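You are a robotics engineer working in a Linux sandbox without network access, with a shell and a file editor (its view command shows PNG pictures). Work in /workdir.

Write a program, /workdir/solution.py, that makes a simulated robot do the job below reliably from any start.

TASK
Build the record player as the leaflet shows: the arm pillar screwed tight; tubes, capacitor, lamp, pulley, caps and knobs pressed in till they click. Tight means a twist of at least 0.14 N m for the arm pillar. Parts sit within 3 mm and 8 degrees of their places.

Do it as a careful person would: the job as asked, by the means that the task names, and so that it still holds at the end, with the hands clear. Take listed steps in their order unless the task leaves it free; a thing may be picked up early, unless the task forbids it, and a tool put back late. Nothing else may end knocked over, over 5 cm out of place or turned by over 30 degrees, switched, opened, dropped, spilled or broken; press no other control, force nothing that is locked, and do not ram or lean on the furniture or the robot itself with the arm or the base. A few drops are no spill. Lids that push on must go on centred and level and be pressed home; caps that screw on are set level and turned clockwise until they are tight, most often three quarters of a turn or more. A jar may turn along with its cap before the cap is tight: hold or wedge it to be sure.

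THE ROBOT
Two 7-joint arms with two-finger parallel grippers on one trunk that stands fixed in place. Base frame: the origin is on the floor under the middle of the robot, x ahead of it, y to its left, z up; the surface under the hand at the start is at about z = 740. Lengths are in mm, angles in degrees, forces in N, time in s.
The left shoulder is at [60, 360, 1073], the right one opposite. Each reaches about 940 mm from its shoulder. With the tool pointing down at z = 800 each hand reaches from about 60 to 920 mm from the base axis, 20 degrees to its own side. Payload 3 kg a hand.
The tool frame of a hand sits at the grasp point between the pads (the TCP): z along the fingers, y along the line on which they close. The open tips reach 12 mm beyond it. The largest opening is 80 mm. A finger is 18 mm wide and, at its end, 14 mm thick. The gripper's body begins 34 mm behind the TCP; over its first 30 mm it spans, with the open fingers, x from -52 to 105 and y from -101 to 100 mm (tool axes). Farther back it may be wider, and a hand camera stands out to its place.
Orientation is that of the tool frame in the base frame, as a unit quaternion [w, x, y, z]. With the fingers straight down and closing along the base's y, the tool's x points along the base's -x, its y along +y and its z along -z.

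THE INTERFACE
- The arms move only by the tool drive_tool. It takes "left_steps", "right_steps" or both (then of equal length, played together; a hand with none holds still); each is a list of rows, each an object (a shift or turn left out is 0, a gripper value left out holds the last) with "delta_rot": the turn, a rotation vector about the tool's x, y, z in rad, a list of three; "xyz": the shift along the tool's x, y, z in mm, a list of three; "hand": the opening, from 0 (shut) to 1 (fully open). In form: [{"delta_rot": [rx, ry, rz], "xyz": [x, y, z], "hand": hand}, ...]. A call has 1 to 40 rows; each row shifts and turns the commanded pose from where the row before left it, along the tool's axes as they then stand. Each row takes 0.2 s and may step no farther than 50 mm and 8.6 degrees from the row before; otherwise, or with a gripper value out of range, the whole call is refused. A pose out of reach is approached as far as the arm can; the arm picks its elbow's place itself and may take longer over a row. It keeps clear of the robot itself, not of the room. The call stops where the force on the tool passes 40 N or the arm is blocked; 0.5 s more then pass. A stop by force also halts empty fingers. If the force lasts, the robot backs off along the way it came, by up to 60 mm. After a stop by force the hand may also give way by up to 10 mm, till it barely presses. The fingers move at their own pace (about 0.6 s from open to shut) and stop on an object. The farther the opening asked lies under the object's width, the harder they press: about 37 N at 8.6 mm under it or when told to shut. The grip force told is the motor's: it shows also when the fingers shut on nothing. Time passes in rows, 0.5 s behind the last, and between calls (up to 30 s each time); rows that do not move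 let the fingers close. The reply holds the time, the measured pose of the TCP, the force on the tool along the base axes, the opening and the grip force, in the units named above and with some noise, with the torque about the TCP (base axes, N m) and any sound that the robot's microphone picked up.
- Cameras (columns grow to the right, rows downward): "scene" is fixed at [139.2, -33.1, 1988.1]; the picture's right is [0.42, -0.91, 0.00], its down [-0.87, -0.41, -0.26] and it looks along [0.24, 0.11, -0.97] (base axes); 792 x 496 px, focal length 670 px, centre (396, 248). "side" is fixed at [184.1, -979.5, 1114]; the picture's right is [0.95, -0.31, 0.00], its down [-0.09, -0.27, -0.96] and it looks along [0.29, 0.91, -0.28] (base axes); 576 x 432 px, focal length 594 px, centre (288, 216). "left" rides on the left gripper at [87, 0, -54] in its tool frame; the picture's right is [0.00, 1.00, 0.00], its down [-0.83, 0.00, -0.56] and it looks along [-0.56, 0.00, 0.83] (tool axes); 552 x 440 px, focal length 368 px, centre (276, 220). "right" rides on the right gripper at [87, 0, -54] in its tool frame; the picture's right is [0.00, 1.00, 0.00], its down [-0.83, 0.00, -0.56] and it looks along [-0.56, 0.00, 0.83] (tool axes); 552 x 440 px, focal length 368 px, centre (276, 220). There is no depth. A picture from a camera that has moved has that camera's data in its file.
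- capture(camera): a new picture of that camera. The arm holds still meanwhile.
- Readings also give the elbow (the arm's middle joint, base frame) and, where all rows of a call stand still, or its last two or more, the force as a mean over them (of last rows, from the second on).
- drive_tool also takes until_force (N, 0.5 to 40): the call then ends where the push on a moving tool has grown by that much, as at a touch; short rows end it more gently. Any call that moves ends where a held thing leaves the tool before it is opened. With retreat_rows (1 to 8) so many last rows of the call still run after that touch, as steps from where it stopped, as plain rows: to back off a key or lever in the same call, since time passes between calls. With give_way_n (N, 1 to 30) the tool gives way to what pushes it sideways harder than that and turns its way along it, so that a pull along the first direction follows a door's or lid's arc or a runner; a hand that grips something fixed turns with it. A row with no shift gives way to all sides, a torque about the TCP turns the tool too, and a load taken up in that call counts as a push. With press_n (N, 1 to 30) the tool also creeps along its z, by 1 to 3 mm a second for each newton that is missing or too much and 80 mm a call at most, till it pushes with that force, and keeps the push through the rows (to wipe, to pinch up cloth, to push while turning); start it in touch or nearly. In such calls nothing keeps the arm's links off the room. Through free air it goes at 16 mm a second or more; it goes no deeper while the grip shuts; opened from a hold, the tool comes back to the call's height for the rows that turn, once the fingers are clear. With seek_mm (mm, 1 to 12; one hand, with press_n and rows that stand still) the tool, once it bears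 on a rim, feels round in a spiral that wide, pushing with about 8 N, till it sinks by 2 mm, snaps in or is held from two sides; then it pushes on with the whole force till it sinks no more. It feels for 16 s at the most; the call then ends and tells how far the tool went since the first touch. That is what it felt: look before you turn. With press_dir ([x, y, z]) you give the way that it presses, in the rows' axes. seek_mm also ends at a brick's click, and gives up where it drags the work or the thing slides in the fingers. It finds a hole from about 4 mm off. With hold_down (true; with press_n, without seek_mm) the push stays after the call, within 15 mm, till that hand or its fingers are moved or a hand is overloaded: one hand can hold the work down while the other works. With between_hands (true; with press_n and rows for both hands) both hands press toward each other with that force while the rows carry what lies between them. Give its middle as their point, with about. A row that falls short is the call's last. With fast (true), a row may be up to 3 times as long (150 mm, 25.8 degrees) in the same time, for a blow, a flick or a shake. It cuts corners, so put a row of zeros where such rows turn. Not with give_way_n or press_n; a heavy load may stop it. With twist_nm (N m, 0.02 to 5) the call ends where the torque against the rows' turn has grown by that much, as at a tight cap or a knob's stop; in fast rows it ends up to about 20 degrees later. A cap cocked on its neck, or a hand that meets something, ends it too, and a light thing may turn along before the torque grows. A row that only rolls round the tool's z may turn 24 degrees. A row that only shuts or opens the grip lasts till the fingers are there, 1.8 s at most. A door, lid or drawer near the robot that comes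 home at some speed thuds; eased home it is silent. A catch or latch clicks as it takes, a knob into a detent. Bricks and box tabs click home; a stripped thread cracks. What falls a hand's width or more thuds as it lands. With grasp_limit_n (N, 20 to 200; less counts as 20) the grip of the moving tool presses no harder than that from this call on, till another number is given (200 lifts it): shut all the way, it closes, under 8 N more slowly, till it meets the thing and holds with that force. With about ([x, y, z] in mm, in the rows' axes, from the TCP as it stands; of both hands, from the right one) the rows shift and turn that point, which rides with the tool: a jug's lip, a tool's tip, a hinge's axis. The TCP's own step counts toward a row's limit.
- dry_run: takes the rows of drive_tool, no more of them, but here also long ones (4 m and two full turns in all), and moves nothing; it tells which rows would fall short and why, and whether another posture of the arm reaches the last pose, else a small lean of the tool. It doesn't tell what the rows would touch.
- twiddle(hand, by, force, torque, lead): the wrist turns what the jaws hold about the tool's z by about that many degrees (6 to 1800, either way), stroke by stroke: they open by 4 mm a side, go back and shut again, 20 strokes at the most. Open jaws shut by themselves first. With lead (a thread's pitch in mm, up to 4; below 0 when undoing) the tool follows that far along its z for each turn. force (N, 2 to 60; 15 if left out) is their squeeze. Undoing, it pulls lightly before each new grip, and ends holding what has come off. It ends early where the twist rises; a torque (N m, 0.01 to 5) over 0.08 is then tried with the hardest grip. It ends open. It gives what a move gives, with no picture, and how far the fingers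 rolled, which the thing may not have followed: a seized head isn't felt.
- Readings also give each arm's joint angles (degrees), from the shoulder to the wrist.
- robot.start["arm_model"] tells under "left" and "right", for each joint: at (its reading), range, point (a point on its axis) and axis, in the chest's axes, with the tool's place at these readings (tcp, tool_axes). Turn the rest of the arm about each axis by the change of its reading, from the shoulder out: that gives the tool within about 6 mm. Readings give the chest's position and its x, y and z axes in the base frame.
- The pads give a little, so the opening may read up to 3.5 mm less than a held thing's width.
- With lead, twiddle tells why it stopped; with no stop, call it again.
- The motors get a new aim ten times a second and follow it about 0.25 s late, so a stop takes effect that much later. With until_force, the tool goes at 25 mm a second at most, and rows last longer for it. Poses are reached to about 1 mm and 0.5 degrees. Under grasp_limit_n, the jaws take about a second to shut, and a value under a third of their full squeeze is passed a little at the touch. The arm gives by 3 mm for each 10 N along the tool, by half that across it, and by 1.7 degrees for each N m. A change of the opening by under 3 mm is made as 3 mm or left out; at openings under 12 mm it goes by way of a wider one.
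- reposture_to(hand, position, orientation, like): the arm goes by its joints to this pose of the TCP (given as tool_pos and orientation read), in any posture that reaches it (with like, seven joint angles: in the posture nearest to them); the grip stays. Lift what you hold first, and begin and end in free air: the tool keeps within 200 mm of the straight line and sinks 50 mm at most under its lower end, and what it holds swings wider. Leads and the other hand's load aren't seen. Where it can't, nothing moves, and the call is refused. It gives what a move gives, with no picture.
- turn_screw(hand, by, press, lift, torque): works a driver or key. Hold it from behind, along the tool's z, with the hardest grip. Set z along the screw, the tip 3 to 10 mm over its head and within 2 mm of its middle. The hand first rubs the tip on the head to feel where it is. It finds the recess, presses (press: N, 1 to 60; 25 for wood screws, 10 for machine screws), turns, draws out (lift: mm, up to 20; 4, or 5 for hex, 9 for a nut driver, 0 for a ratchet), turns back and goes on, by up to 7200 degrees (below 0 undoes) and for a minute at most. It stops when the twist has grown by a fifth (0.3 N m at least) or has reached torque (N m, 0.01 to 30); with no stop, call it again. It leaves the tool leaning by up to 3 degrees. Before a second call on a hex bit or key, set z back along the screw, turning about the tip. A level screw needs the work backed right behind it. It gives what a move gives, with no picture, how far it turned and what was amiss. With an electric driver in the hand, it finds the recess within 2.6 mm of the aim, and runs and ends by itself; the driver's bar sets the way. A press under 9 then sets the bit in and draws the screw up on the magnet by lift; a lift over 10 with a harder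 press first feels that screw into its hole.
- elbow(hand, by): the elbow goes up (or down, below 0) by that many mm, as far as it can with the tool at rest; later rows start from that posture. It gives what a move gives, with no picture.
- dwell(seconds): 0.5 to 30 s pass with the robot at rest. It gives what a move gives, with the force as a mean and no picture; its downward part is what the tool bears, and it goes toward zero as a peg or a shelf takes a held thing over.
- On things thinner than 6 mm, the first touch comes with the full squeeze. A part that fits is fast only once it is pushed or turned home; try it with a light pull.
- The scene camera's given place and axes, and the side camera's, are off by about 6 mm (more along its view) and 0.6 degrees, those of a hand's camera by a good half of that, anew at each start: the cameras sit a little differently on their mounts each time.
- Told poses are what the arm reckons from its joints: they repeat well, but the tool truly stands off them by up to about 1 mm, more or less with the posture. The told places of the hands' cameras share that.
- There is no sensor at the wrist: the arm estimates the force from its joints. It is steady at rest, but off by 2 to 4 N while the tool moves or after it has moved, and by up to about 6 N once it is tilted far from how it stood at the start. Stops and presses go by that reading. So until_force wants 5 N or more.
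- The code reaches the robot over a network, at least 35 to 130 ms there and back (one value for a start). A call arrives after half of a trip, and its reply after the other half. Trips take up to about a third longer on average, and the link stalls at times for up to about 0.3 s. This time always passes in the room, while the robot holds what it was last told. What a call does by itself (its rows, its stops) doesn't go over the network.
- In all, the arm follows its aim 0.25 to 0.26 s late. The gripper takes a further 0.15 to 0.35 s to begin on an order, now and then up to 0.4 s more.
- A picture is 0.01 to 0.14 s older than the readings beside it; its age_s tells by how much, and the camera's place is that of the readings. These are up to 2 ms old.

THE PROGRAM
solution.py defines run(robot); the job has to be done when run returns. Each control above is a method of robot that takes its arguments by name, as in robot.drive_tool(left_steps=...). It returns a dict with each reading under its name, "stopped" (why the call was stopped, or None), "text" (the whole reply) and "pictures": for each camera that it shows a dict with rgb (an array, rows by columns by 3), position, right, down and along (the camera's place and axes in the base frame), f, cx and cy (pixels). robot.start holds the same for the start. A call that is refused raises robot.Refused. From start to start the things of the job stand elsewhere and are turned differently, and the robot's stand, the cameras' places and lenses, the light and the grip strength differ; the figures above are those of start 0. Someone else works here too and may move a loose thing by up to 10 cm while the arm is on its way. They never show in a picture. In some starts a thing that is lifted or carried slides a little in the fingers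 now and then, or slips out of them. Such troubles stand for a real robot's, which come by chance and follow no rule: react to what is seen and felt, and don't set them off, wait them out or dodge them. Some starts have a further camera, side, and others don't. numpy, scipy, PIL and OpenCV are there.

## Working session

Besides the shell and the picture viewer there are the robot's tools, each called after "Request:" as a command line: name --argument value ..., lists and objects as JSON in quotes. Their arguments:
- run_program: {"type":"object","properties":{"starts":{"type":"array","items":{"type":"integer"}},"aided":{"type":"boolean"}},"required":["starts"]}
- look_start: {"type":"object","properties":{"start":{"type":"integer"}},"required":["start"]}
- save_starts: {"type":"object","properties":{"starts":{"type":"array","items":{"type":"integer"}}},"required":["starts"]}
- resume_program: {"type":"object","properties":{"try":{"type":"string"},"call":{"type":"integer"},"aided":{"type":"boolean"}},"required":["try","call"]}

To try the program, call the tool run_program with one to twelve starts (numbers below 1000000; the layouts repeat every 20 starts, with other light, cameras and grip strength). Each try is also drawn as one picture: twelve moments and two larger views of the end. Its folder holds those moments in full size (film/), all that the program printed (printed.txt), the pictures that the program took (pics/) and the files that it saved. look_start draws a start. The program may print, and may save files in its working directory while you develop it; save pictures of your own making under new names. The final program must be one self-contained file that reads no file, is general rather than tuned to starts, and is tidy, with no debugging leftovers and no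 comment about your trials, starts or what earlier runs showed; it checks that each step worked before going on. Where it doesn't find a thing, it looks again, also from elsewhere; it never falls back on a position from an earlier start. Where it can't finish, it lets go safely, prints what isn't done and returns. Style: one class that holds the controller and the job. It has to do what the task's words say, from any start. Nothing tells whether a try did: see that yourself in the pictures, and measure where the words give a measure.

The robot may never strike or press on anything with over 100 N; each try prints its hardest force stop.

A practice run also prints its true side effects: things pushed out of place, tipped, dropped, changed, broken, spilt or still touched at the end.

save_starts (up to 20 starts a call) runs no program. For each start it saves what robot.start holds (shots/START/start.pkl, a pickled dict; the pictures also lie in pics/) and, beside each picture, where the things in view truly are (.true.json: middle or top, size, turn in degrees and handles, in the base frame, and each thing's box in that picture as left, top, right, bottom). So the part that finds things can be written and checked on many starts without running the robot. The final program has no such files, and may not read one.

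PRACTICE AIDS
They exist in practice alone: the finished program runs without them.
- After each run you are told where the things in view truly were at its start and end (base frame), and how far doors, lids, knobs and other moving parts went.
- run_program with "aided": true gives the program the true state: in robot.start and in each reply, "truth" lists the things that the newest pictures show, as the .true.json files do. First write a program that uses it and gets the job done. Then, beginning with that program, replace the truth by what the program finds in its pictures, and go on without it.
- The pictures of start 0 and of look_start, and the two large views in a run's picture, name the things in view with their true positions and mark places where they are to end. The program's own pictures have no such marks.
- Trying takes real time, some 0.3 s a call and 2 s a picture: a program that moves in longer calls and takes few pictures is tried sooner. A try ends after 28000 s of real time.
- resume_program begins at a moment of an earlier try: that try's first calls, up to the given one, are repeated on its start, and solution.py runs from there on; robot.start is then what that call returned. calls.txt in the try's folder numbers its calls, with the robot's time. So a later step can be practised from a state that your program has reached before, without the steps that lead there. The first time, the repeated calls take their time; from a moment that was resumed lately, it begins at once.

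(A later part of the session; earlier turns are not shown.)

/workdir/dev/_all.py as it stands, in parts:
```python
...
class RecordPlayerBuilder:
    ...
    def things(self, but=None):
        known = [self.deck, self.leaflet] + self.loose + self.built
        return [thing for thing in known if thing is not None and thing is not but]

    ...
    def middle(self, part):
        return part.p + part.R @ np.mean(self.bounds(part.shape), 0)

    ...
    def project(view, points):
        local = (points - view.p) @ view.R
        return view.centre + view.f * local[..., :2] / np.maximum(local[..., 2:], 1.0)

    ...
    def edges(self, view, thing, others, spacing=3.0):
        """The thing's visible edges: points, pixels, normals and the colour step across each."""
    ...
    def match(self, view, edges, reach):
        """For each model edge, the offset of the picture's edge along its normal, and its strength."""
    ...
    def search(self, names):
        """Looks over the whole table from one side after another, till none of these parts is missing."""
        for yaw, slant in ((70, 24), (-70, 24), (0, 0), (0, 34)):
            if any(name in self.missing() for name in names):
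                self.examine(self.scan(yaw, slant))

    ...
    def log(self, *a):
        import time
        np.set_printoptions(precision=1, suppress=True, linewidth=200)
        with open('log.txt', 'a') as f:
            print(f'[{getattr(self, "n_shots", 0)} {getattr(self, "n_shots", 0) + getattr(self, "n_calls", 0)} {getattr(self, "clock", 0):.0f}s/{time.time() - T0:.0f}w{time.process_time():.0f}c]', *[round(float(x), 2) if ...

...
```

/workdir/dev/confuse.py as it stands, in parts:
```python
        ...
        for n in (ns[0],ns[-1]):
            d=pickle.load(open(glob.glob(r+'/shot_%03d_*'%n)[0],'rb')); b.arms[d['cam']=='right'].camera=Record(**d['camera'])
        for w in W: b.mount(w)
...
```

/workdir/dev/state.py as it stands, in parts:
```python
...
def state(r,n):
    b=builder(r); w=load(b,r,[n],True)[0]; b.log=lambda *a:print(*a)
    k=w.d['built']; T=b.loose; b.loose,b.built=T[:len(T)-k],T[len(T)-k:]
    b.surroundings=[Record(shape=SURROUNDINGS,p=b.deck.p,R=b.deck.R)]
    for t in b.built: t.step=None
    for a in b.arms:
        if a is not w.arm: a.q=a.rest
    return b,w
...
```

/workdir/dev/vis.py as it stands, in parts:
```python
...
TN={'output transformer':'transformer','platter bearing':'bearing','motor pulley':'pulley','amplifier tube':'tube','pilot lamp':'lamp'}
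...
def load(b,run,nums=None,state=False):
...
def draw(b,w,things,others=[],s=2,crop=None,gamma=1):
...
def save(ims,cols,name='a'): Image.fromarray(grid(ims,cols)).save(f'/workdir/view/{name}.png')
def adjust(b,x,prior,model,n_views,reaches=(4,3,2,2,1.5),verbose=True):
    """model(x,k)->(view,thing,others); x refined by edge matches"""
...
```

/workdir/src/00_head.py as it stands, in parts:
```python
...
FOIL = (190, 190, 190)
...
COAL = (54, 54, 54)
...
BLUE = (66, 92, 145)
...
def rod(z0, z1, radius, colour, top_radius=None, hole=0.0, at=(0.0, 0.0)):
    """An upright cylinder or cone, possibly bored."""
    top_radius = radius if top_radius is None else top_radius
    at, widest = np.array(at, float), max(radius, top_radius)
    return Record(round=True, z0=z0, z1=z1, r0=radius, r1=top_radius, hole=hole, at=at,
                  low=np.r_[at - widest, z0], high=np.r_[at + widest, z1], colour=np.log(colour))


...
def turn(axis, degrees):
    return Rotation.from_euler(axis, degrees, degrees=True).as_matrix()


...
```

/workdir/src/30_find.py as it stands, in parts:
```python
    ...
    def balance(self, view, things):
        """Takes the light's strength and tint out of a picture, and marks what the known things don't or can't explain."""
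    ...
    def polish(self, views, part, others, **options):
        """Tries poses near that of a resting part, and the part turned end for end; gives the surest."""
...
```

View /workdir/runs/028_start301/film.png

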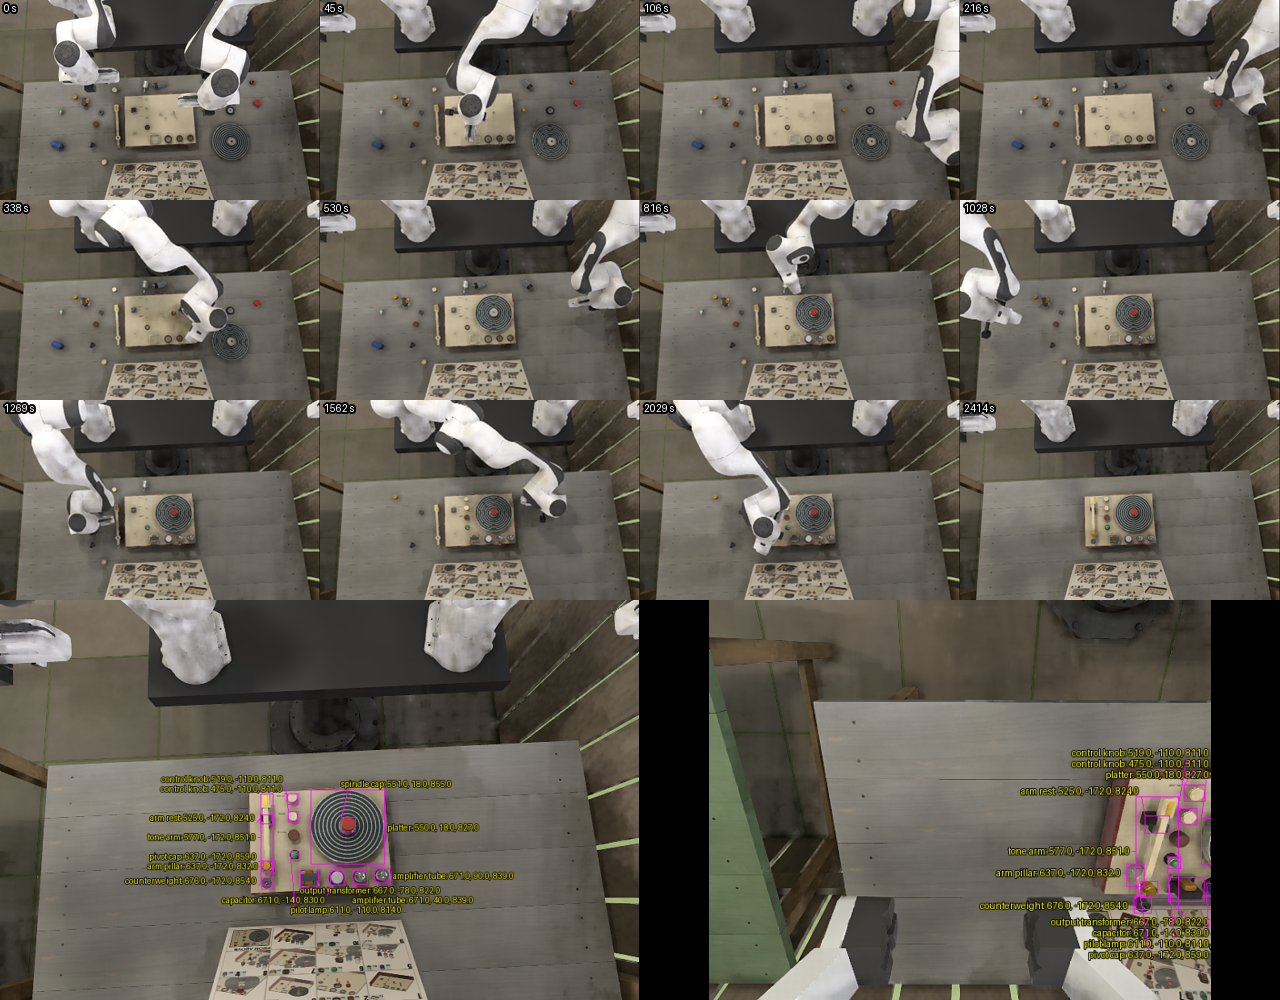

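```bash
cd /workdir; grep -h "stock\|PLAN" runs/028_start301/log.txt | cut -c1-150; ls runs/028_start301 | grep shot | sed -E 's/shot_[0-9]+_//' | sort | uniq -c; grep -h -A14 "PLAN capacitor" runs/028_start317/log.txt | cut -c1-200
```

```text
[34 125 155s/324w84c] stock 16 missing []
[36 132 193s/345w85c] stock 2 missing []
[36 132 193s/378w105c] PLAN bearing left 2.61 pitch 45.0 [ 0.  0. 17.] 21.8 [8. 8.] seat
[42 192 298s/494w111c] PLAN pulley right 2.53 pitch 10.0 [ 2.5  0.  17. ] 15.8 [8. 8.] seat
[46 242 375s/577w116c] PLAN idler wheel left 3.14 pitch 5.0 [ 0.  0. 14.] 41.2 [8. 8.] seat
[52 287 443s/642w121c] PLAN platter left 0.95 pitch 5.0 [ 0.  0. 34.] 38 [8. 8.] seat
[58 336 517s/728w138c] PLAN spindle cap left 1.86 pitch 10.0 [ 0.  0. 16.] 31.8 [8. 8.] seat
[62 385 595s/814w143c] PLAN capacitor right 2.78 pitch -45.0 [-2.5  0.  29.5] 31.6 [8. 8.] seat
[64 396 618s/831w147c] PLAN capacitor right 2.42 pitch -45.0 [-2.5  0.  29.5] 31.6 [8. 8.] seat
[65 402 626s/840w149c] PLAN capacitor right 2.76 pitch -45.0 [-2.5  0.  29.5] 31.6 [8. 8.] seat
[69 449 699s/970w168c] PLAN tube left 4.01 pitch -50.0 [-2.5  0.  48.5] 26.6 [8. 8.] seat
[73 504 800s/1093w185c] PLAN tube left 20.63 pitch 105.0 [ 8.5  0.  14. ] 30.4 [3. 8.] relay
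[75 540 861s/1143w188c] PLAN tube left 2.67 pitch -50.0 [-2.5  0.  43.5] 26.6 [8. 8.] seat
[79 588 934s/1250w203c] PLAN lamp right 22.81 pitch 90.0 [ 5.   0.  11.6] 18 [8. 8.] relay
[81 627 1004s/1340w228c] PLAN lamp right 11.61 pitch -40.0 [-7.   0.  19.6] 18 [8. 8.] seat
[82 634 1036s/1399w253c] PLAN lamp right 11.61 pitch -40.0 [-7.   0.  19.6] 18 [8. 8.] seat
[89 706 1161s/1507w260c] PLAN transformer right 1.98 pitch 20.0 [ 0.  0. 23.] 34 [8. 8.] seat
[95 759 1237s/1582w267c] PLAN speed knob right 1.47 pitch 5.0 [ 0.  0. 16.] 27.0 [8. 8.] seat
[99 807 1310s/1682w273c] PLAN control knob left 1.13 pitch 0.0 [ 0.  0. 15.] 23.1 [8. 8.] seat
[103 856 1382s/1768w276c] PLAN control knob right 1.42 pitch 5.0 [ 0.  0. 16.] 23.1 [8. 8.] seat
[107 905 1457s/1879w289c] PLAN arm pillar left 12.82 pitch -75.0 [-2.5  0.   7.5] 26.8 [8. 8.] relay
[109 938 1520s/1932w294c] PLAN arm pillar right 3.43 pitch 70.0 [ 2.5  0.  27.5] 26.8 [8. 8.] seat
[111 949 1541s/1950w297c] PLAN arm pillar right 3.45 pitch -55.0 [-5.   0.  27.5] 26.8 [8. 8.] seat
[112 954 1549s/1957w301c] PLAN arm pillar right 3.42 pitch 70.0 [ 2.5  0.  27.5] 26.8 [8. 8.] seat
[114 964 1566s/1972w304c] PLAN arm pillar right 3.45 pitch -55.0 [-5.   0.  27.5] 26.8 [8. 8.] seat
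[115 968 1573s/1979w307c] PLAN arm pillar right 3.42 pitch 70.0 [ 2.5  0.  27.5] 26.8 [8. 8.] seat
[117 978 1591s/1998w311c] PLAN arm pillar right 3.45 pitch -55.0 [-5.   0.  27.5] 26.8 [8. 8.] seat
[118 982 1598s/2006w314c] PLAN arm pillar right 3.42 pitch 70.0 [ 2.5  0.  27.5] 26.8 [8. 8.] seat
[120 992 1616s/2020w318c] PLAN arm pillar right 3.45 pitch -55.0 [-5.   0.  27.5] 26.8 [8. 8.] seat
[121 996 1623s/2027w321c] PLAN arm pillar right 3.42 pitch 70.0 [ 2.5  0.  27.5] 26.8 [8. 8.] seat
[123 1006 1640s/2042w324c] PLAN arm pillar right 3.45 pitch -55.0 [-5.   0.  27.5] 26.8 [8. 8.] seat
[124 1010 1647s/2049w327c] PLAN arm pillar right 3.42 pitch 70.0 [ 2.5  0.  27.5] 26.8 [8. 8.] seat
[126 1020 1665s/2063w331c] PLAN arm pillar right 3.45 pitch -55.0 [-5.   0.  27.5] 26.8 [8. 8.] seat
[127 1024 1672s/2070w334c] PLAN arm pillar right 3.42 pitch 70.0 [ 2.5  0.  27.5] 26.8 [8. 8.] seat
[129 1034 1689s/2084w338c] PLAN arm pillar right 3.45 pitch -55.0 [-5.   0.  27.5] 26.8 [8. 8.] seat
[130 1038 1696s/2091w341c] PLAN arm pillar right 3.42 pitch 70.0 [ 2.5  0.  27.5] 26.8 [8. 8.] seat
[132 1048 1714s/2104w344c] PLAN arm pillar right 3.45 pitch -55.0 [-5.   0.  27.5] 26.8 [8. 8.] seat
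[133 1052 1721s/2112w348c] PLAN arm pillar right 3.42 pitch 70.0 [ 2.5  0.  27.5] 26.8 [8. 8.] seat
[135 1062 1739s/2126w351c] PLAN arm pillar right 3.45 pitch -55.0 [-5.   0.  27.5] 26.8 [8. 8.] seat
[136 1066 1746s/2133w354c] PLAN arm pillar right 3.42 pitch 70.0 [ 2.5  0.  27.5] 26.8 [8. 8.] seat
[138 1076 1764s/2149w358c] PLAN arm pillar right 3.45 pitch -55.0 [-5.   0.  27.5] 26.8 [8. 8.] seat
[139 1080 1770s/2156w361c] PLAN arm pillar right 3.42 pitch 70.0 [ 2.5  0.  27.5] 26.8 [8. 8.] seat
[141 1090 1788s/2170w365c] PLAN arm pillar right 3.45 pitch -55.0 [-5.   0.  27.5] 26.8 [8. 8.] seat
[142 1094 1795s/2177w368c] PLAN arm pillar right 3.42 pitch 70.0 [ 2.5  0.  27.5] 26.8 [8. 8.] seat
[144 1104 1813s/2193w372c] PLAN arm pillar right 3.45 pitch -55.0 [-5.   0.  27.5] 26.8 [8. 8.] seat
[145 1108 1820s/2204w375c] PLAN arm pillar right 3.43 pitch 70.0 [ 2.5  0.  27.5] 26.8 [8. 8.] seat
[147 1118 1838s/2219w378c] PLAN arm pillar right 3.45 pitch -55.0 [-5.   0.  27.5] 26.8 [8. 8.] seat
[148 1122 1845s/2226w382c] PLAN arm pillar right 3.42 pitch 70.0 [ 2.5  0.  27.5] 26.8 [8. 8.] seat
[155 1199 2038s/2460w388c] PLAN arm rest right 1.43 pitch 5.0 [ 0.   0.  34.5] 14 [8. 8.] seat
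[161 1250 2104s/2544w404c] PLAN tone arm right 15.28 pitch 5.0 [ 0. 40. 21.] 6 [8. 8.] relay
[167 1293 2177s/2609w417c] stock 4 missing []
[167 1293 2177s/2609w418c] PLAN tone arm right 1.98 pitch 0.0 [  0.  -65.   13.7] 12 [8. 8.] seat
[173 1349 2263s/2689w424c] PLAN counterweight right 1.49 pitch 10.0 [ 0.  0. 15.] 24 [8. 8.] seat
[179 1392 2324s/2749w430c] PLAN pivot cap right 1.92 pitch 15.0 [ 0.  0. 16.] 21.3 [8. 8.] seat
     10 calibrate_get_bearings.pkl
      1 come_down_on_push_home.pkl
      1 come_down_on_tighten.pkl
      3 final_look_build.pkl
     36 insert_advance.pkl
      2 look_twice_examine.pkl
     18 look_twice_inspect.pkl
      4 look_twice_recover.pkl
     87 recheck_pick.pkl
     16 scan_get_bearings.pkl
      8 survey_get_bearings.pkl
[60 390 580s/816w143c] PLAN capacitor right 2.48 pitch -45.0 [-2.5  0.  29.5] 31.6 [8. 8.] seat
[61 395 591s/824w143c] recheck capacitor 0.62 0.68 [-0.5  0.  -0.3] 1.08 1
[62 398 598s/829w145c] recheck capacitor 0.51 0.55 [-0.6  1.9  0. ] -0.25 2
[62 410 612s/838w145c] at grasp [ 0.2  0.2 -0.5] [ 0.3 -0.1 -0.2]
[62 411 614s/839w145c] grip 31.0 31.6 [-0.9 -0.1 -0.5]
[62 411 614s/840w146c]    way 6 46 21.41 [ 37.8  40.6  51.9  58.4  72.3  82.2 109.1 111.1 120.6 119.2 118.9 118.7]
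[62 413 620s/846w146c]    carry 12 [-12.3   0.4  12.7   0.9  -6.3  -4.6   3.8] 0.66
[62 414 622s/850w146c]    carry 11 [-22.8   2.3  23.9   1.1 -11.7  -7.    6.1] 0.74
[62 417 627s/855w146c]    carry 11 [-8.7  0.4 10.1  0.6 -5.6 -3.5  2.8] 0.31
[62 418 630s/859w146c]    carry 11 [-10.6   1.   16.9   1.2 -14.5  -5.1   4.8] 0.54
[63 423 634s/869w146c] seat 0.59 [ 0.5 -1.5  0.3]
[63 432 644s/891w146c]     down 1.0 True [-1.5  0.3  4.3] F [-3.4 -0.6  0.9] w 31.0
[63 433 652s/911w146c]    ! drive_tool stopped in row 1 (right hand): it sank and bears again, or is held from two sides; the commanded pose is now the measured one ['press_n', 'press_dir', 'seek_mm']
[63 433 652s/911w146c]     press 12 [-1.5  1.1  1.1] F [-2.2  0.1 -0.6] w 31.0 the right tool went since the first touch: [-0.2, 1.0, -2.6]
[63 434 655s/917w146c]     press 12 [-1.5  1.1  1.1] F [-6.8 -2.8 12.1] w 31.0
```

```bash
cd /workdir; grep -h "recheck arm pillar\|put down" runs/028_start301/log.txt | cut -c1-150 | sed -n '1,14p;42,50p'; for r in runs/02[2-8]*; do [ -f $r/log.txt ] && echo -n "$(basename $r):$(grep -c 'recheck arm pillar' $r/log.txt)/$(grep 'recheck arm pillar' $r/log.txt | grep -c ' -\?1[67][0-9]\.') "; done; cat > dev/t.py <<'EOF'
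from state import *
r='runs/028_start301'; ims=[]
for n in (108,109,110,111,112,113,114,115):
    b,w=state(r,n); P=[p for p in b.loose if p.name=='arm pillar']
    c=b.project(w,P[0].p+P[0].R[:,2]*18)
    im=cv2.resize(w.rgb.astype('u1'),None,fx=2,fy=2,interpolation=cv2.INTER_CUBIC)
    ims.append(cv2.getRectSubPix(im,(480,480),(float(2*c[0]),float(2*c[1]))))
save(ims,4)
EOF
python dev/t.py
```

```text
[75 537 856s/1139w187c] put down [454.2 270.4 756.6] 0.0
[81 624 999s/1296w205c] put down [ 534.5 -549.6  748.3] 0.0
[108 911 1477s/1892w289c] recheck arm pillar 0.66 0.76 [ 1.2 -1.3  0. ] 1.51 1
[109 914 1484s/1897w290c] recheck arm pillar 0.6 0.7 [-0.2 -0.8  0.3] 1.24 1
[109 935 1515s/1926w291c] put down [454.2 250.4 752.6] 0.0
[110 944 1532s/1940w294c] recheck arm pillar 0.62 0.71 [-0.6  2.   0. ] -0.91 1
[111 947 1538s/1945w295c] recheck arm pillar 0.57 0.7 [34.7 -0.5  0.6] -179.95 1
[112 954 1549s/1954w298c] recheck arm pillar 0.64 0.8 [-34.8   0.8  -0.1] 179.49 1
[113 959 1557s/1962w301c] recheck arm pillar 0.63 0.72 [ 0.1 -0.2  0.1] 0.39 1
[114 962 1563s/1967w301c] recheck arm pillar 0.57 0.71 [34.9 -0.5  0.4] -179.95 1
[115 968 1573s/1976w305c] recheck arm pillar 0.66 0.84 [-35.    0.5  -0.1] 179.64 1
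[116 973 1581s/1985w308c] recheck arm pillar 0.64 0.73 [ 0.1 -0.2  0. ] 0.2 1
[117 976 1588s/1994w308c] recheck arm pillar 0.59 0.75 [34.7 -0.3  0.3] -179.86 1
[118 982 1598s/2003w311c] recheck arm pillar 0.63 0.8 [-34.9   0.7  -0.1] 179.41 1
[146 1113 1828s/2210w375c] recheck arm pillar 0.64 0.74 [-0.1 -0.7 -0. ] 0.37 1
[147 1116 1835s/2214w376c] recheck arm pillar 0.61 0.75 [34.9 -0.5  0.4] -179.98 1
[148 1122 1845s/2223w379c] recheck arm pillar 0.63 0.79 [-34.8   0.9  -0.1] 179.35 1
[149 1127 1853s/2231w382c] recheck arm pillar 0.66 0.74 [-0.   0.3  0.1] -0.04 1
[150 1130 1860s/2236w382c] recheck arm pillar 0.57 0.66 [ 2.  -0.6  0.8] 0.3 1
[163 1277 2158s/2583w406c] put down [ 694.5 -489.6  739.3] 0.0
022_start3:5/2 022_start5:2/0 022_start6:2/0 022_start7:0/0 022_start8:4/0 022_start9:5/2 024_start10:4/0 024_start13:2/0 024_start16:2/0 024_start17:41/26 024_start18:2/0 024_start19:2/0 026_start200:0/0 026_start202:9/4 026_start203:0/0 026_start205:4/0 026_start207:0/0 026_start208:0/0 027_start221:4/0 027_start224:5/0 027_start226:0/0 027_start229:4/1 027_start231:15/10 027_start234:6/0 028_start301:43/26 028_start303:2/0 028_start304:2/0 028_start313:2/0 028_start316:2/0 028_start317:2/0 
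```

View /workdir/view/a.png

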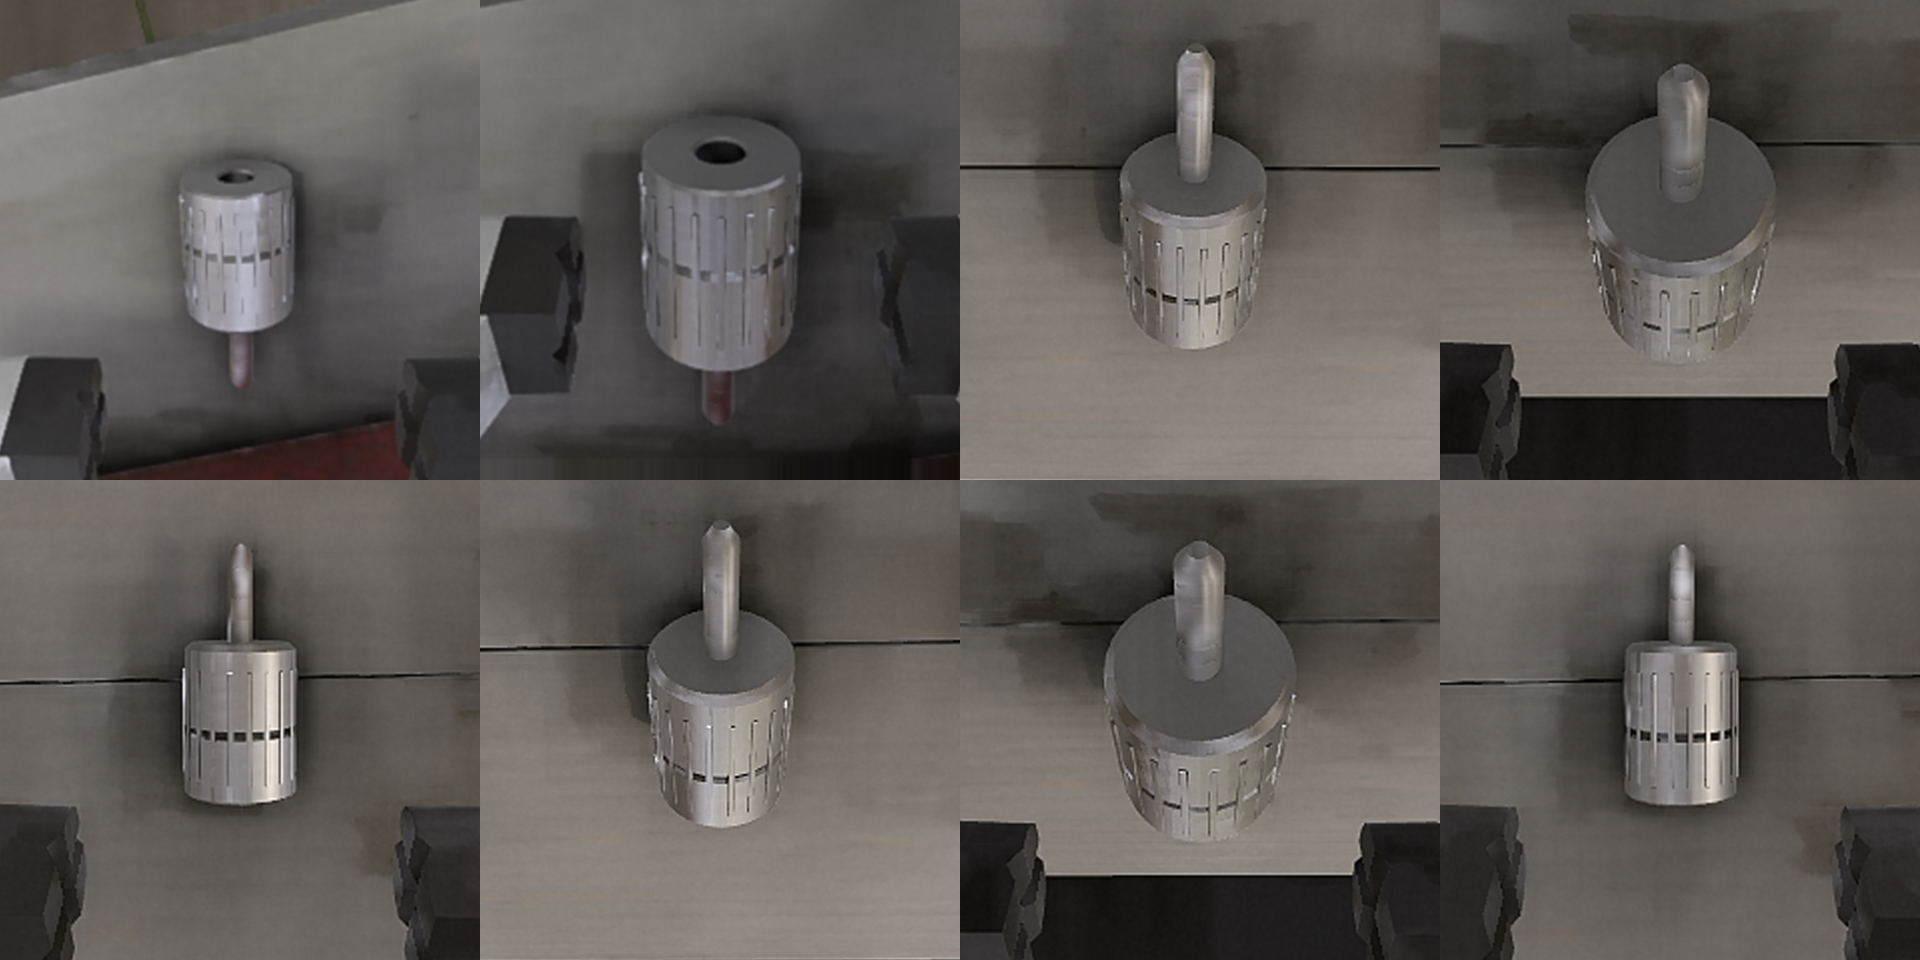

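```bash
cd /workdir; cat > dev/fliptest.py <<'EOF'
from state import *
import re
rows=[]
for r in sys.argv[2:]:
    for l in open(r+'/log.txt'):
        m=re.match(r'\[(\d+) .*?\] recheck (arm pillar|tube|capacitor|lamp) ',l)
        if not m: continue
        n,name=int(m[1]),m[2]
        if not glob.glob(r+'/shot_%03d_*'%n): continue
        b,w=state(r,n); b.log=lambda *a:None
        P=[p for p in b.loose if p.name==name]
        if not P or not w.d['truth']: continue
        part=min(P,key=lambda p:np.linalg.norm(p.p-w.arm.p))
        T=[np.array(t['centre']) for t in w.d['truth'] if TN.get(t['name'],t['name'])==name]
        if abs(part.R[2,2])>.5 or not T: continue
        true=min(T,key=lambda c:np.linalg.norm(c-part.p))
        if np.linalg.norm(true-b.middle(part))>45: continue
        others=b.things(but=part); b.balance(w,b.things()); tries=[]; J=b.judge
        def spy(views,new,*a,**k):
            J(views,new,*a,**k); new.count=len(b.edges(w,new,others+[w.fingers]).pixels); tries.append(new); return new
        b.judge=spy; b.polish([w],part,others,least=0.15,freedom=(4,4,0.4,0,0,8))
        rows.append((r[5:],n,name,[(t.sure,t.share,t.count,np.linalg.norm((b.middle(t)-true)[:2]),t.R[:,2]@part.R[:,2]) for t in tries]))
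pickle.dump(rows,open(sys.argv[1],'wb'))
EOF
export ALL=0
(timeout 540 python dev/fliptest.py /tmp/f1.pkl runs/028_* runs/022_start7 runs/026_start20{2,7,8} > /tmp/a.txt 2>&1 &) ; timeout 540 python dev/fliptest.py /tmp/f2.pkl runs/027_*; while pgrep -f fliptest.py >/dev/null; do sleep 3; done; cat /tmp/a.txt; ls -la /tmp/f?.pkl
```

```text
-rw-r--r-- 1 agent agent 162563 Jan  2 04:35 /tmp/f1.pkl
-rw-r--r-- 1 agent agent 100923 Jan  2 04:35 /tmp/f2.pkl
```

```bash
cd /workdir; cat > dev/t.py <<'EOF'
import pickle,numpy as np
rows=pickle.load(open('/tmp/f1.pkl','rb'))+pickle.load(open('/tmp/f2.pkl','rb'))
keys={'old':lambda s,h,c:s+h/4}
for k in (0,.2,.35,.45): keys['cnt%.2f'%k]=lambda s,h,c,k=k:(s+h/4-k)*c
for e in (.25,.5): keys['pow%.2f'%e]=lambda s,h,c,e=e:(s+h/4)*c**e
for name in ('arm pillar','tube','capacitor','lamp'):
    R=[r for r in rows if r[2]==name]; print(name,len(R))
    for kn,key in keys.items():
        wrong=[];marg=[];err=[]
        for r in R:
            T=np.array(r[3]); sc=key(*T[:,:3].T); g=T[T[:,3].argmin(),4]; good=T[:,4]*g>0
            if T[:,3].min()>5 or T[:,0].max()<.3: continue
            marg.append((sc[good].max()-sc[~good].max())/abs(sc.max())); err.append(T[sc.argmax(),3])
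            if not good[sc.argmax()]: wrong.append((r[0],r[1]))
        print('  ',kn,len(marg),'wrong',len(wrong),'margins',np.sort(marg)[:6].round(2),'median err %.2f 90%% %.2f'%(np.median(err),np.percentile(err,90)),wrong[:4] if kn!='old' else '')
EOF
python dev/t.py
```

```text
arm pillar 94
   old 94 wrong 21 margins [-0.16 -0.12 -0.12 -0.12 -0.1  -0.08] median err 0.74 90% 25.72 
   cnt0.00 94 wrong 2 margins [-0.07 -0.03  0.    0.02  0.03  0.05] median err 0.70 90% 1.56 [('028_start301', 112), ('028_start301', 145)]
   cnt0.20 94 wrong 0 margins [0.   0.03 0.03 0.04 0.06 0.09] median err 0.67 90% 1.46 []
   cnt0.35 94 wrong 1 margins [-0.02  0.03  0.04  0.04  0.07  0.08] median err 0.69 90% 1.51 [('027_start231', 191)]
   cnt0.45 94 wrong 4 margins [-0.95 -0.54 -0.08 -0.    0.04  0.04] median err 0.69 90% 1.65 [('026_start202', 231), ('026_start202', 235), ('027_start231', 191), ('027_start231', 198)]
   pow0.25 94 wrong 6 margins [-0.05 -0.03 -0.02 -0.01 -0.01 -0.01] median err 0.69 90% 1.91 [('026_start202', 231), ('027_start231', 191), ('027_start231', 194), ('027_start231', 196)]
   pow0.50 94 wrong 1 margins [-0.01  0.01  0.02  0.03  0.04  0.05] median err 0.69 90% 1.51 [('027_start231', 191)]
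tube 119
   old 119 wrong 0 margins [0.04 0.06 0.14 0.15 0.16 0.22] median err 0.69 90% 1.46 
   cnt0.00 119 wrong 1 margins [-0.01  0.1   0.15  0.16  0.19  0.21] median err 0.70 90% 1.50 [('026_start207', 200)]
   cnt0.20 119 wrong 0 margins [0.21 0.26 0.31 0.31 0.32 0.36] median err 0.69 90% 1.46 []
   cnt0.35 119 wrong 0 margins [0.4  0.45 0.46 0.46 0.5  0.58] median err 0.69 90% 1.46 []
   cnt0.45 119 wrong 0 margins [0.65 0.68 0.7  0.75 0.77 0.83] median err 0.69 90% 1.46 []
   pow0.25 119 wrong 0 margins [0.14 0.15 0.17 0.18 0.22 0.23] median err 0.69 90% 1.46 []
   pow0.50 119 wrong 0 margins [0.16 0.16 0.2  0.2  0.22 0.23] median err 0.69 90% 1.46 []
capacitor 53
   old 53 wrong 3 margins [-0.02 -0.01 -0.01  0.02  0.04  0.07] median err 0.83 90% 2.06 
   cnt0.00 53 wrong 3 margins [-0.1  -0.08 -0.04  0.    0.01  0.01] median err 0.83 90% 2.62 [('028_start301', 63), ('028_start301', 66), ('026_start207', 151)]
   cnt0.20 53 wrong 5 margins [-0.07 -0.03 -0.03 -0.02 -0.01  0.03] median err 0.83 90% 2.96 [('028_start301', 63), ('028_start301', 64), ('028_start301', 66), ('026_start207', 141)]
   cnt0.35 53 wrong 3 margins [-0.08 -0.06 -0.05  0.04  0.06  0.06] median err 0.83 90% 2.50 [('028_start301', 64), ('028_start301', 66), ('026_start207', 141)]
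   cnt0.45 53 wrong 3 margins [-0.13 -0.11 -0.02  0.09  0.1   0.11] median err 0.83 90% 2.50 [('028_start301', 64), ('028_start301', 66), ('026_start207', 141)]
   pow0.25 53 wrong 2 margins [-0.05 -0.04  0.01  0.02  0.02  0.05] median err 0.83 90% 2.06 [('028_start301', 64), ('026_start207', 141)]
   pow0.50 53 wrong 3 margins [-0.05 -0.04 -0.02  0.02  0.03  0.04] median err 0.83 90% 2.50 [('028_start301', 64), ('028_start301', 66), ('026_start207', 141)]
lamp 76
   old 76 wrong 0 margins [0.26 0.33 0.34 0.38 0.4  0.45] median err 0.90 90% 1.49 
   cnt0.00 76 wrong 0 margins [0.13 0.27 0.3  0.31 0.34 0.37] median err 0.90 90% 1.49 []
   cnt0.20 76 wrong 0 margins [0.32 0.49 0.53 0.53 0.57 0.6 ] median err 0.90 90% 1.49 []
   cnt0.35 76 wrong 0 margins [0.74 0.78 0.87 0.92 0.93 0.93] median err 0.90 90% 1.49 []
   cnt0.45 76 wrong 0 margins [1.18 1.18 1.24 1.24 1.25 1.26] median err 0.90 90% 1.49 []
   pow0.25 76 wrong 0 margins [0.23 0.32 0.35 0.38 0.38 0.42] median err 0.90 90% 1.49 []
   pow0.50 76 wrong 0 margins [0.2  0.3  0.35 0.35 0.38 0.39] median err 0.90 90% 1.49 []
```

```bash
cd /workdir; cat > dev/t.py <<'EOF'
import glob,re
for f in sorted(glob.glob('runs/02[1-8]*/log.txt')):
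    run=0;name=None;out=[]
    for l in open(f):
        m=re.search(r'\] PLAN (.*?) (left|right)',l)
        if m: run+=1; name=m[1]
        if 'at grasp' in l or 'TROUBLE' in l:
            if run>=3: out.append(f'{name}:{run}@{l.split()[0][1:]}')
            run=0
    if out: print(f[5:-8],out)
EOF
python dev/t.py; grep -h "recheck capacitor" runs/028_start301/log.txt runs/026_start207/log.txt | cut -c1-130
```

```text
021_start2 ['arm pillar:5@121']
022_start3 ['arm pillar:3@112']
022_start7 ['capacitor:3@69']
022_start8 ['tube:3@68']
022_start9 ['arm pillar:3@105']
024_start17 ['arm pillar:27@145']
024_start19 ['capacitor:3@74']
026_start202 ['tube:3@151', 'arm pillar:6@238']
026_start205 ['lamp:4@148']
026_start207 ['bearing:4@71', 'capacitor:3@144', 'tube:3@212', 'lamp:3@282']
027_start226 ['bearing:5@54', 'tube:4@136']
027_start231 ['arm pillar:11@203']
028_start301 ['capacitor:3@67', 'arm pillar:27@150']
028_start316 ['lamp:5@82']
[63 391 607s/823w144c] recheck capacitor 0.6 0.67 [0.1 0.5 0. ] 0.63 2
[64 394 614s/828w145c] recheck capacitor 0.61 0.82 [-24.3 -60.8  -0.7] 179.44 1
[65 402 626s/838w147c] recheck capacitor 0.62 0.71 [25.  61.1 -0.6] 179.57 1
[66 408 636s/846w150c] recheck capacitor 0.61 0.69 [-1.  -0.6 -0.3] 0.98 1
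[67 411 642s/851w150c] recheck capacitor 0.63 0.74 [ 0.8  2.  -0.8] -0.37 1
[140 720 1390s/1980w884c] recheck capacitor 0.47 0.53 [-1.7 -1.6  0. ] -2.25 2
[141 723 1398s/1985w884c] recheck capacitor 0.63 0.75 [-48.4 -44.4  -0.7] -177.86 1
[142 731 1410s/1995w887c] recheck capacitor 0.5 0.57 [49.8 45.3  0. ] 179.31 2
[143 736 1420s/2006w891c] recheck capacitor 0.53 0.59 [-1.8 -0.8  0. ] -0.6 2
[144 739 1428s/2011w891c] recheck capacitor 0.65 0.69 [ 1.1  1.4 -0.9] 1.25 1
[151 775 1520s/2134w958c] recheck capacitor 0.62 0.71 [-0.6 -2.6  0. ] 1.07 1
[152 778 1527s/2138w958c] recheck capacitor 0.6 0.67 [-0.9  1.7  0.6] -0.58 1
```

```bash
cd /workdir; grep -h "recheck lamp\|PLAN lamp\|put down" runs/028_start316/log.txt | cut -c1-130; grep -h "recheck bearing" runs/027_start226/log.txt | cut -c1-130;  cat > dev/t.py <<'EOF'
from state import *
ims=[]
for r,ns,name in (('runs/028_start301',(63,64,65,66),'capacitor'),('runs/028_start316',(78,79,80,81),'lamp')):
  for n in ns:
    b,w=state(r,n); P=[p for p in b.loose if p.name==name]
    ims.append(draw(b,w,P,[t for t in b.things() if t is not P[0]],2,480))
save(ims,4)
EOF
python dev/t.py
```

```text
[70 518 822s/1102w163c] put down [453.8 219.1 757.5] 0.0
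[74 570 900s/1203w177c] PLAN lamp left 25.75 pitch 66.47 [-8.  -0.  11.6] 23.2 [8. 8.] relay
[75 575 918s/1213w177c] recheck lamp 0.61 0.7 [-0.4 -0.3 -0. ] -1.41 1
[76 578 925s/1217w178c] recheck lamp 0.48 0.67 [-8.7 94.5  0. ] -4.62 2
[76 580 929s/1242w192c] PLAN lamp left 28.65 pitch 110.0 [-7.  -2.9 10.9] 25.71 [8. 8.] relay
[77 585 947s/1253w192c] recheck lamp 0.58 0.77 [ 1.7  0.5 -0. ] -4.22 1
[77 585 947s/1268w204c] PLAN lamp left 28.81 pitch 100.0 [-6.  -5.4 10.3] 25.71 [8. 8.] relay
[78 589 963s/1278w205c] recheck lamp 0.53 0.71 [0.8 0.6 0. ] -3.69 2
[79 592 970s/1283w207c] recheck lamp 0.52 0.62 [-1.5 -1.5 -0. ] 10.04 2
[79 594 974s/1315w221c] PLAN lamp left 29.32 pitch 110.0 [-7.  -5.4 10.3] 25.71 [8. 8.] relay
[80 598 992s/1324w221c] recheck lamp 0.57 0.73 [ 0.3  0.7 -0. ] -4.94 1
[80 598 992s/1337w233c] PLAN lamp left 28.7 pitch 100.0 [-6.  -2.9 10.9] 25.71 [8. 8.] relay
[81 602 1007s/1348w235c] recheck lamp 0.54 0.72 [ 0.6  0.3 -0. ] -0.54 2
[82 605 1015s/1355w236c] recheck lamp 0.54 0.65 [-0.6 -1.1 -0.2] 1.03 2
[82 632 1053s/1387w237c] put down [454.  179.1 749.2] 0.0
[86 649 1073s/1432w266c] PLAN lamp right 11.69 pitch 55.0 [ 7.   0.  17.6] 18 [8. 8.] seat
[87 657 1114s/1450w266c] recheck lamp 0.57 0.73 [ 0.5  1.2 -0.3] 0.24 1
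[88 660 1120s/1454w267c] recheck lamp 0.59 0.83 [ 0.1  0.2 -0.3] 0.25 1
[41 148 225s/398w97c] recheck bearing 0.46 0.67 [ 0.4 -0.2  0. ] -30.0 2
[42 151 232s/402w97c] recheck bearing 0.52 0.67 [-0.2  0.1  0. ] -30.0 2
[47 189 284s/455w108c] recheck bearing 0.44 0.6 [0.3 0.7 0. ] 0.26 2
[48 192 291s/461w109c] recheck bearing 0.47 0.71 [-12.6   9.6   0. ] -91.66 2
[49 202 336s/795w241c] recheck bearing 0.58 0.79 [-13.2   6.4   0. ] 92.46 2
[50 210 350s/809w244c] recheck bearing 0.45 0.62 [1. 1. 0.] -0.35 2
[51 213 358s/814w245c] recheck bearing 0.46 0.66 [ 7.9 12.   0. ] 89.1 2
[52 222 401s/1077w366c] recheck bearing 0.46 0.68 [ -7.4 -12.2   0. ] -85.78 2
[53 229 415s/1091w369c] recheck bearing 0.45 0.61 [-0.7 -0.1  0. ] -3.92 2
[54 232 421s/1096w370c] recheck bearing 0.48 0.68 [-1.2  0.3  0.1] -4.77 2
```

View /workdir/view/a.png

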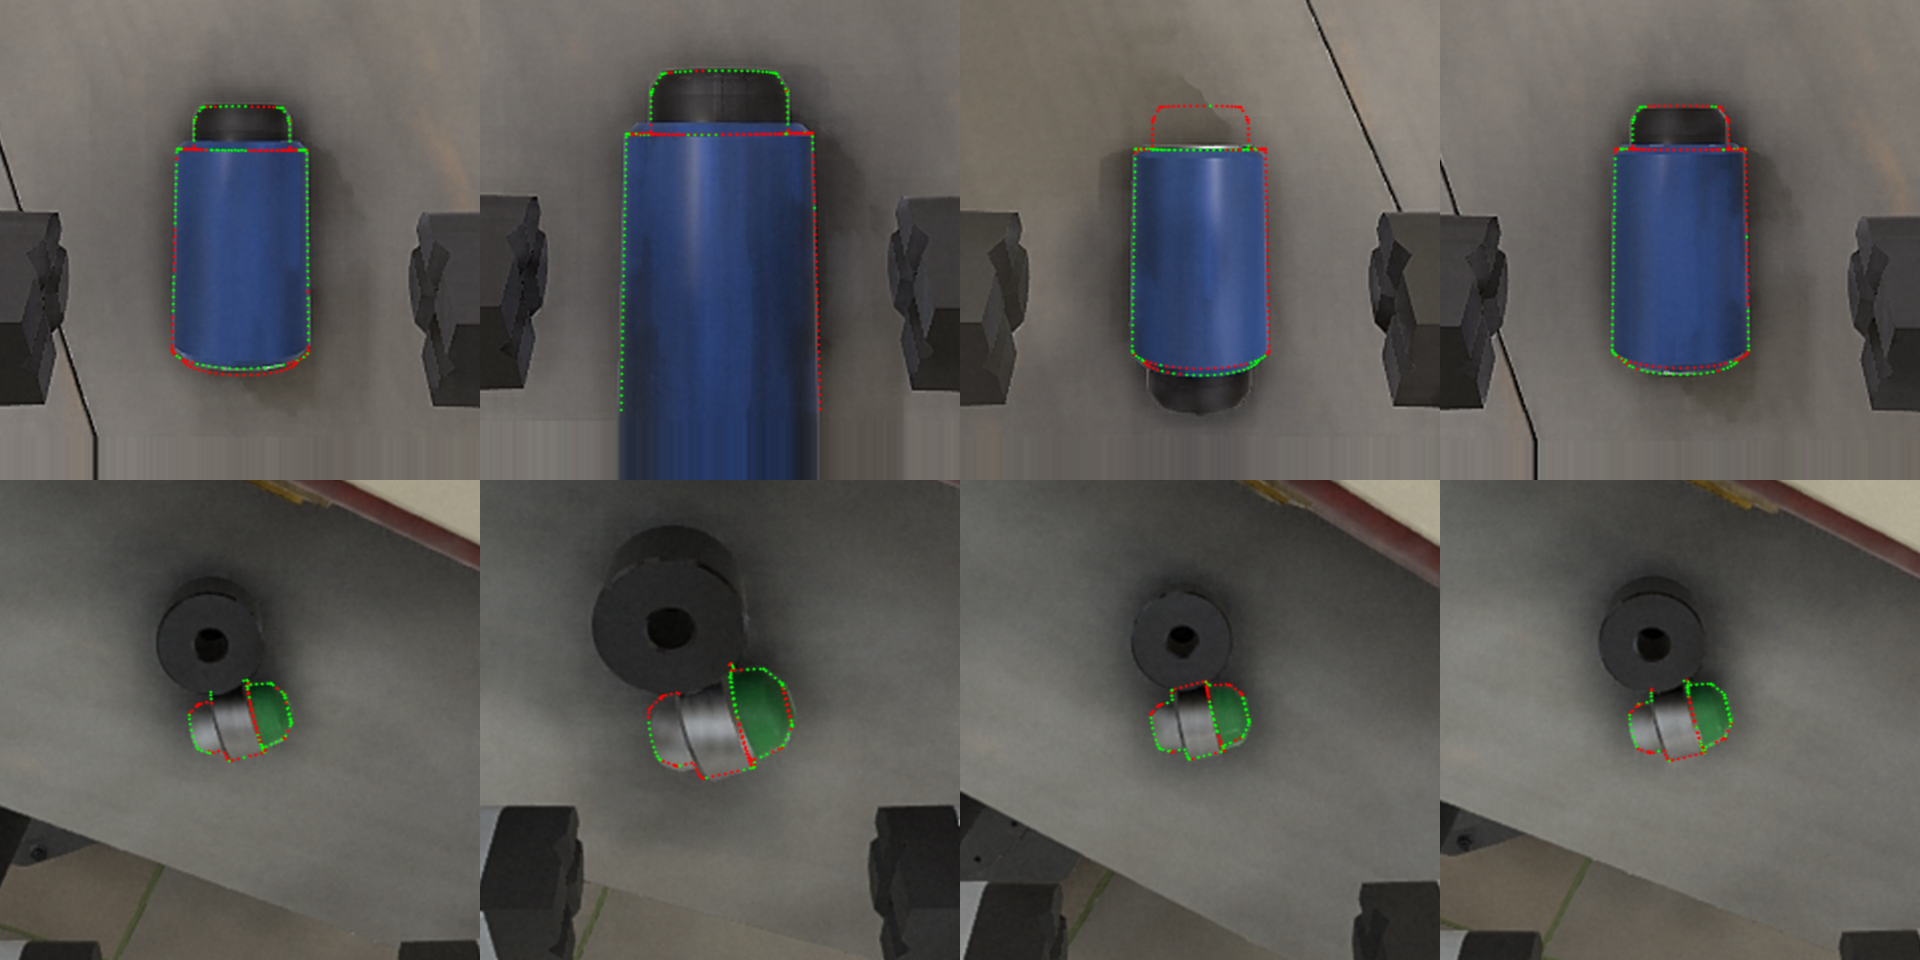

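```bash
cd /workdir; cat > dev/t.py <<'EOF'
from state import *
import re
def shape(x):
    cb,rb0,rb,a,c1,d1,r,h,c2,d2,f,rf=x
    return [rod(0,cb,rb0,COAL,rb),rod(cb,a,rb,COAL),rod(a,a+c1,r-d1,BLUE,r),rod(a+c1,h-c2,r,BLUE),rod(h-c2,h,r,BLUE,r-d2),rod(h,h+f,rf,FOIL)]
x0=[3,10,11.7,9,1.5,1.3,15.8,56,1.5,1.3,1.2,13.4]
V=[]
for r in sorted(glob.glob('runs/028_*')+glob.glob('runs/027_*')):
    L=open(r+'/log.txt').read().splitlines()
    for l in L:
        m=re.match(r'\[(\d+) .*?\] recheck capacitor (\S+) \S+ \[(.*?)\]',l)
        if m and np.linalg.norm([float(v) for v in m[3].split()])<3.5 and len(V)<26:
            b,w=state(r,int(m[1])); P=[p for p in b.loose if p.name=='capacitor'][0]
            if abs(P.R[2,2])<.1 and abs(P.p[2]-756)<2: V.append((b,w,P,[t for t in b.things(but=P) if np.linalg.norm(t.p-P.p)<120]+[w.fingers]))
print(len(V)); b=V[0][0]
def model(x,k):
    _,w,P,o=V[k]; y=x[12+4*k:16+4*k]; R=turn('z',y[3])@P.R; mid=P.p+30*P.R[:,2]+y[:3]
    key=tuple(x[:12]); 
    if key not in S: S[key]=shape(x[:12])
    return w,Record(shape=S[key],p=mid-30*R[:,2],R=R),o
S={}
x,sd=adjust(b,x0+[0]*(4*len(V)),[.5,.5,.3,1,.5,.5,.3,1,.5,.5,.5,.5]+[2,2,.4,2]*len(V),model,len(V),(5,4,3,3,2,2,1.5))
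print(x[:12],sd[:12]); print(x[12:].reshape(-1,4).std(0),x[12:].reshape(-1,4).mean(0))
save([draw(b,*model(x,k)[:1],[model(x,k)[1]],model(x,k)[2],2,440) for k in range(0,24,2)],4)
EOF
timeout 540 python dev/t.py
```

```text
26
n 8457 rms 0.23249583929642786 inl 0.8617713137046233
[ 2.54  9.78 11.52  8.47  2.02  1.98 15.61 56.27  1.77  1.95  0.65 13.3 ] [0.06 0.07 0.03 0.04 0.06 0.08 0.02 0.06 0.05 0.03 0.03 0.02]
[0.97 0.67 0.46 0.42] [ 0.11  0.16  0.15 -0.16]
```

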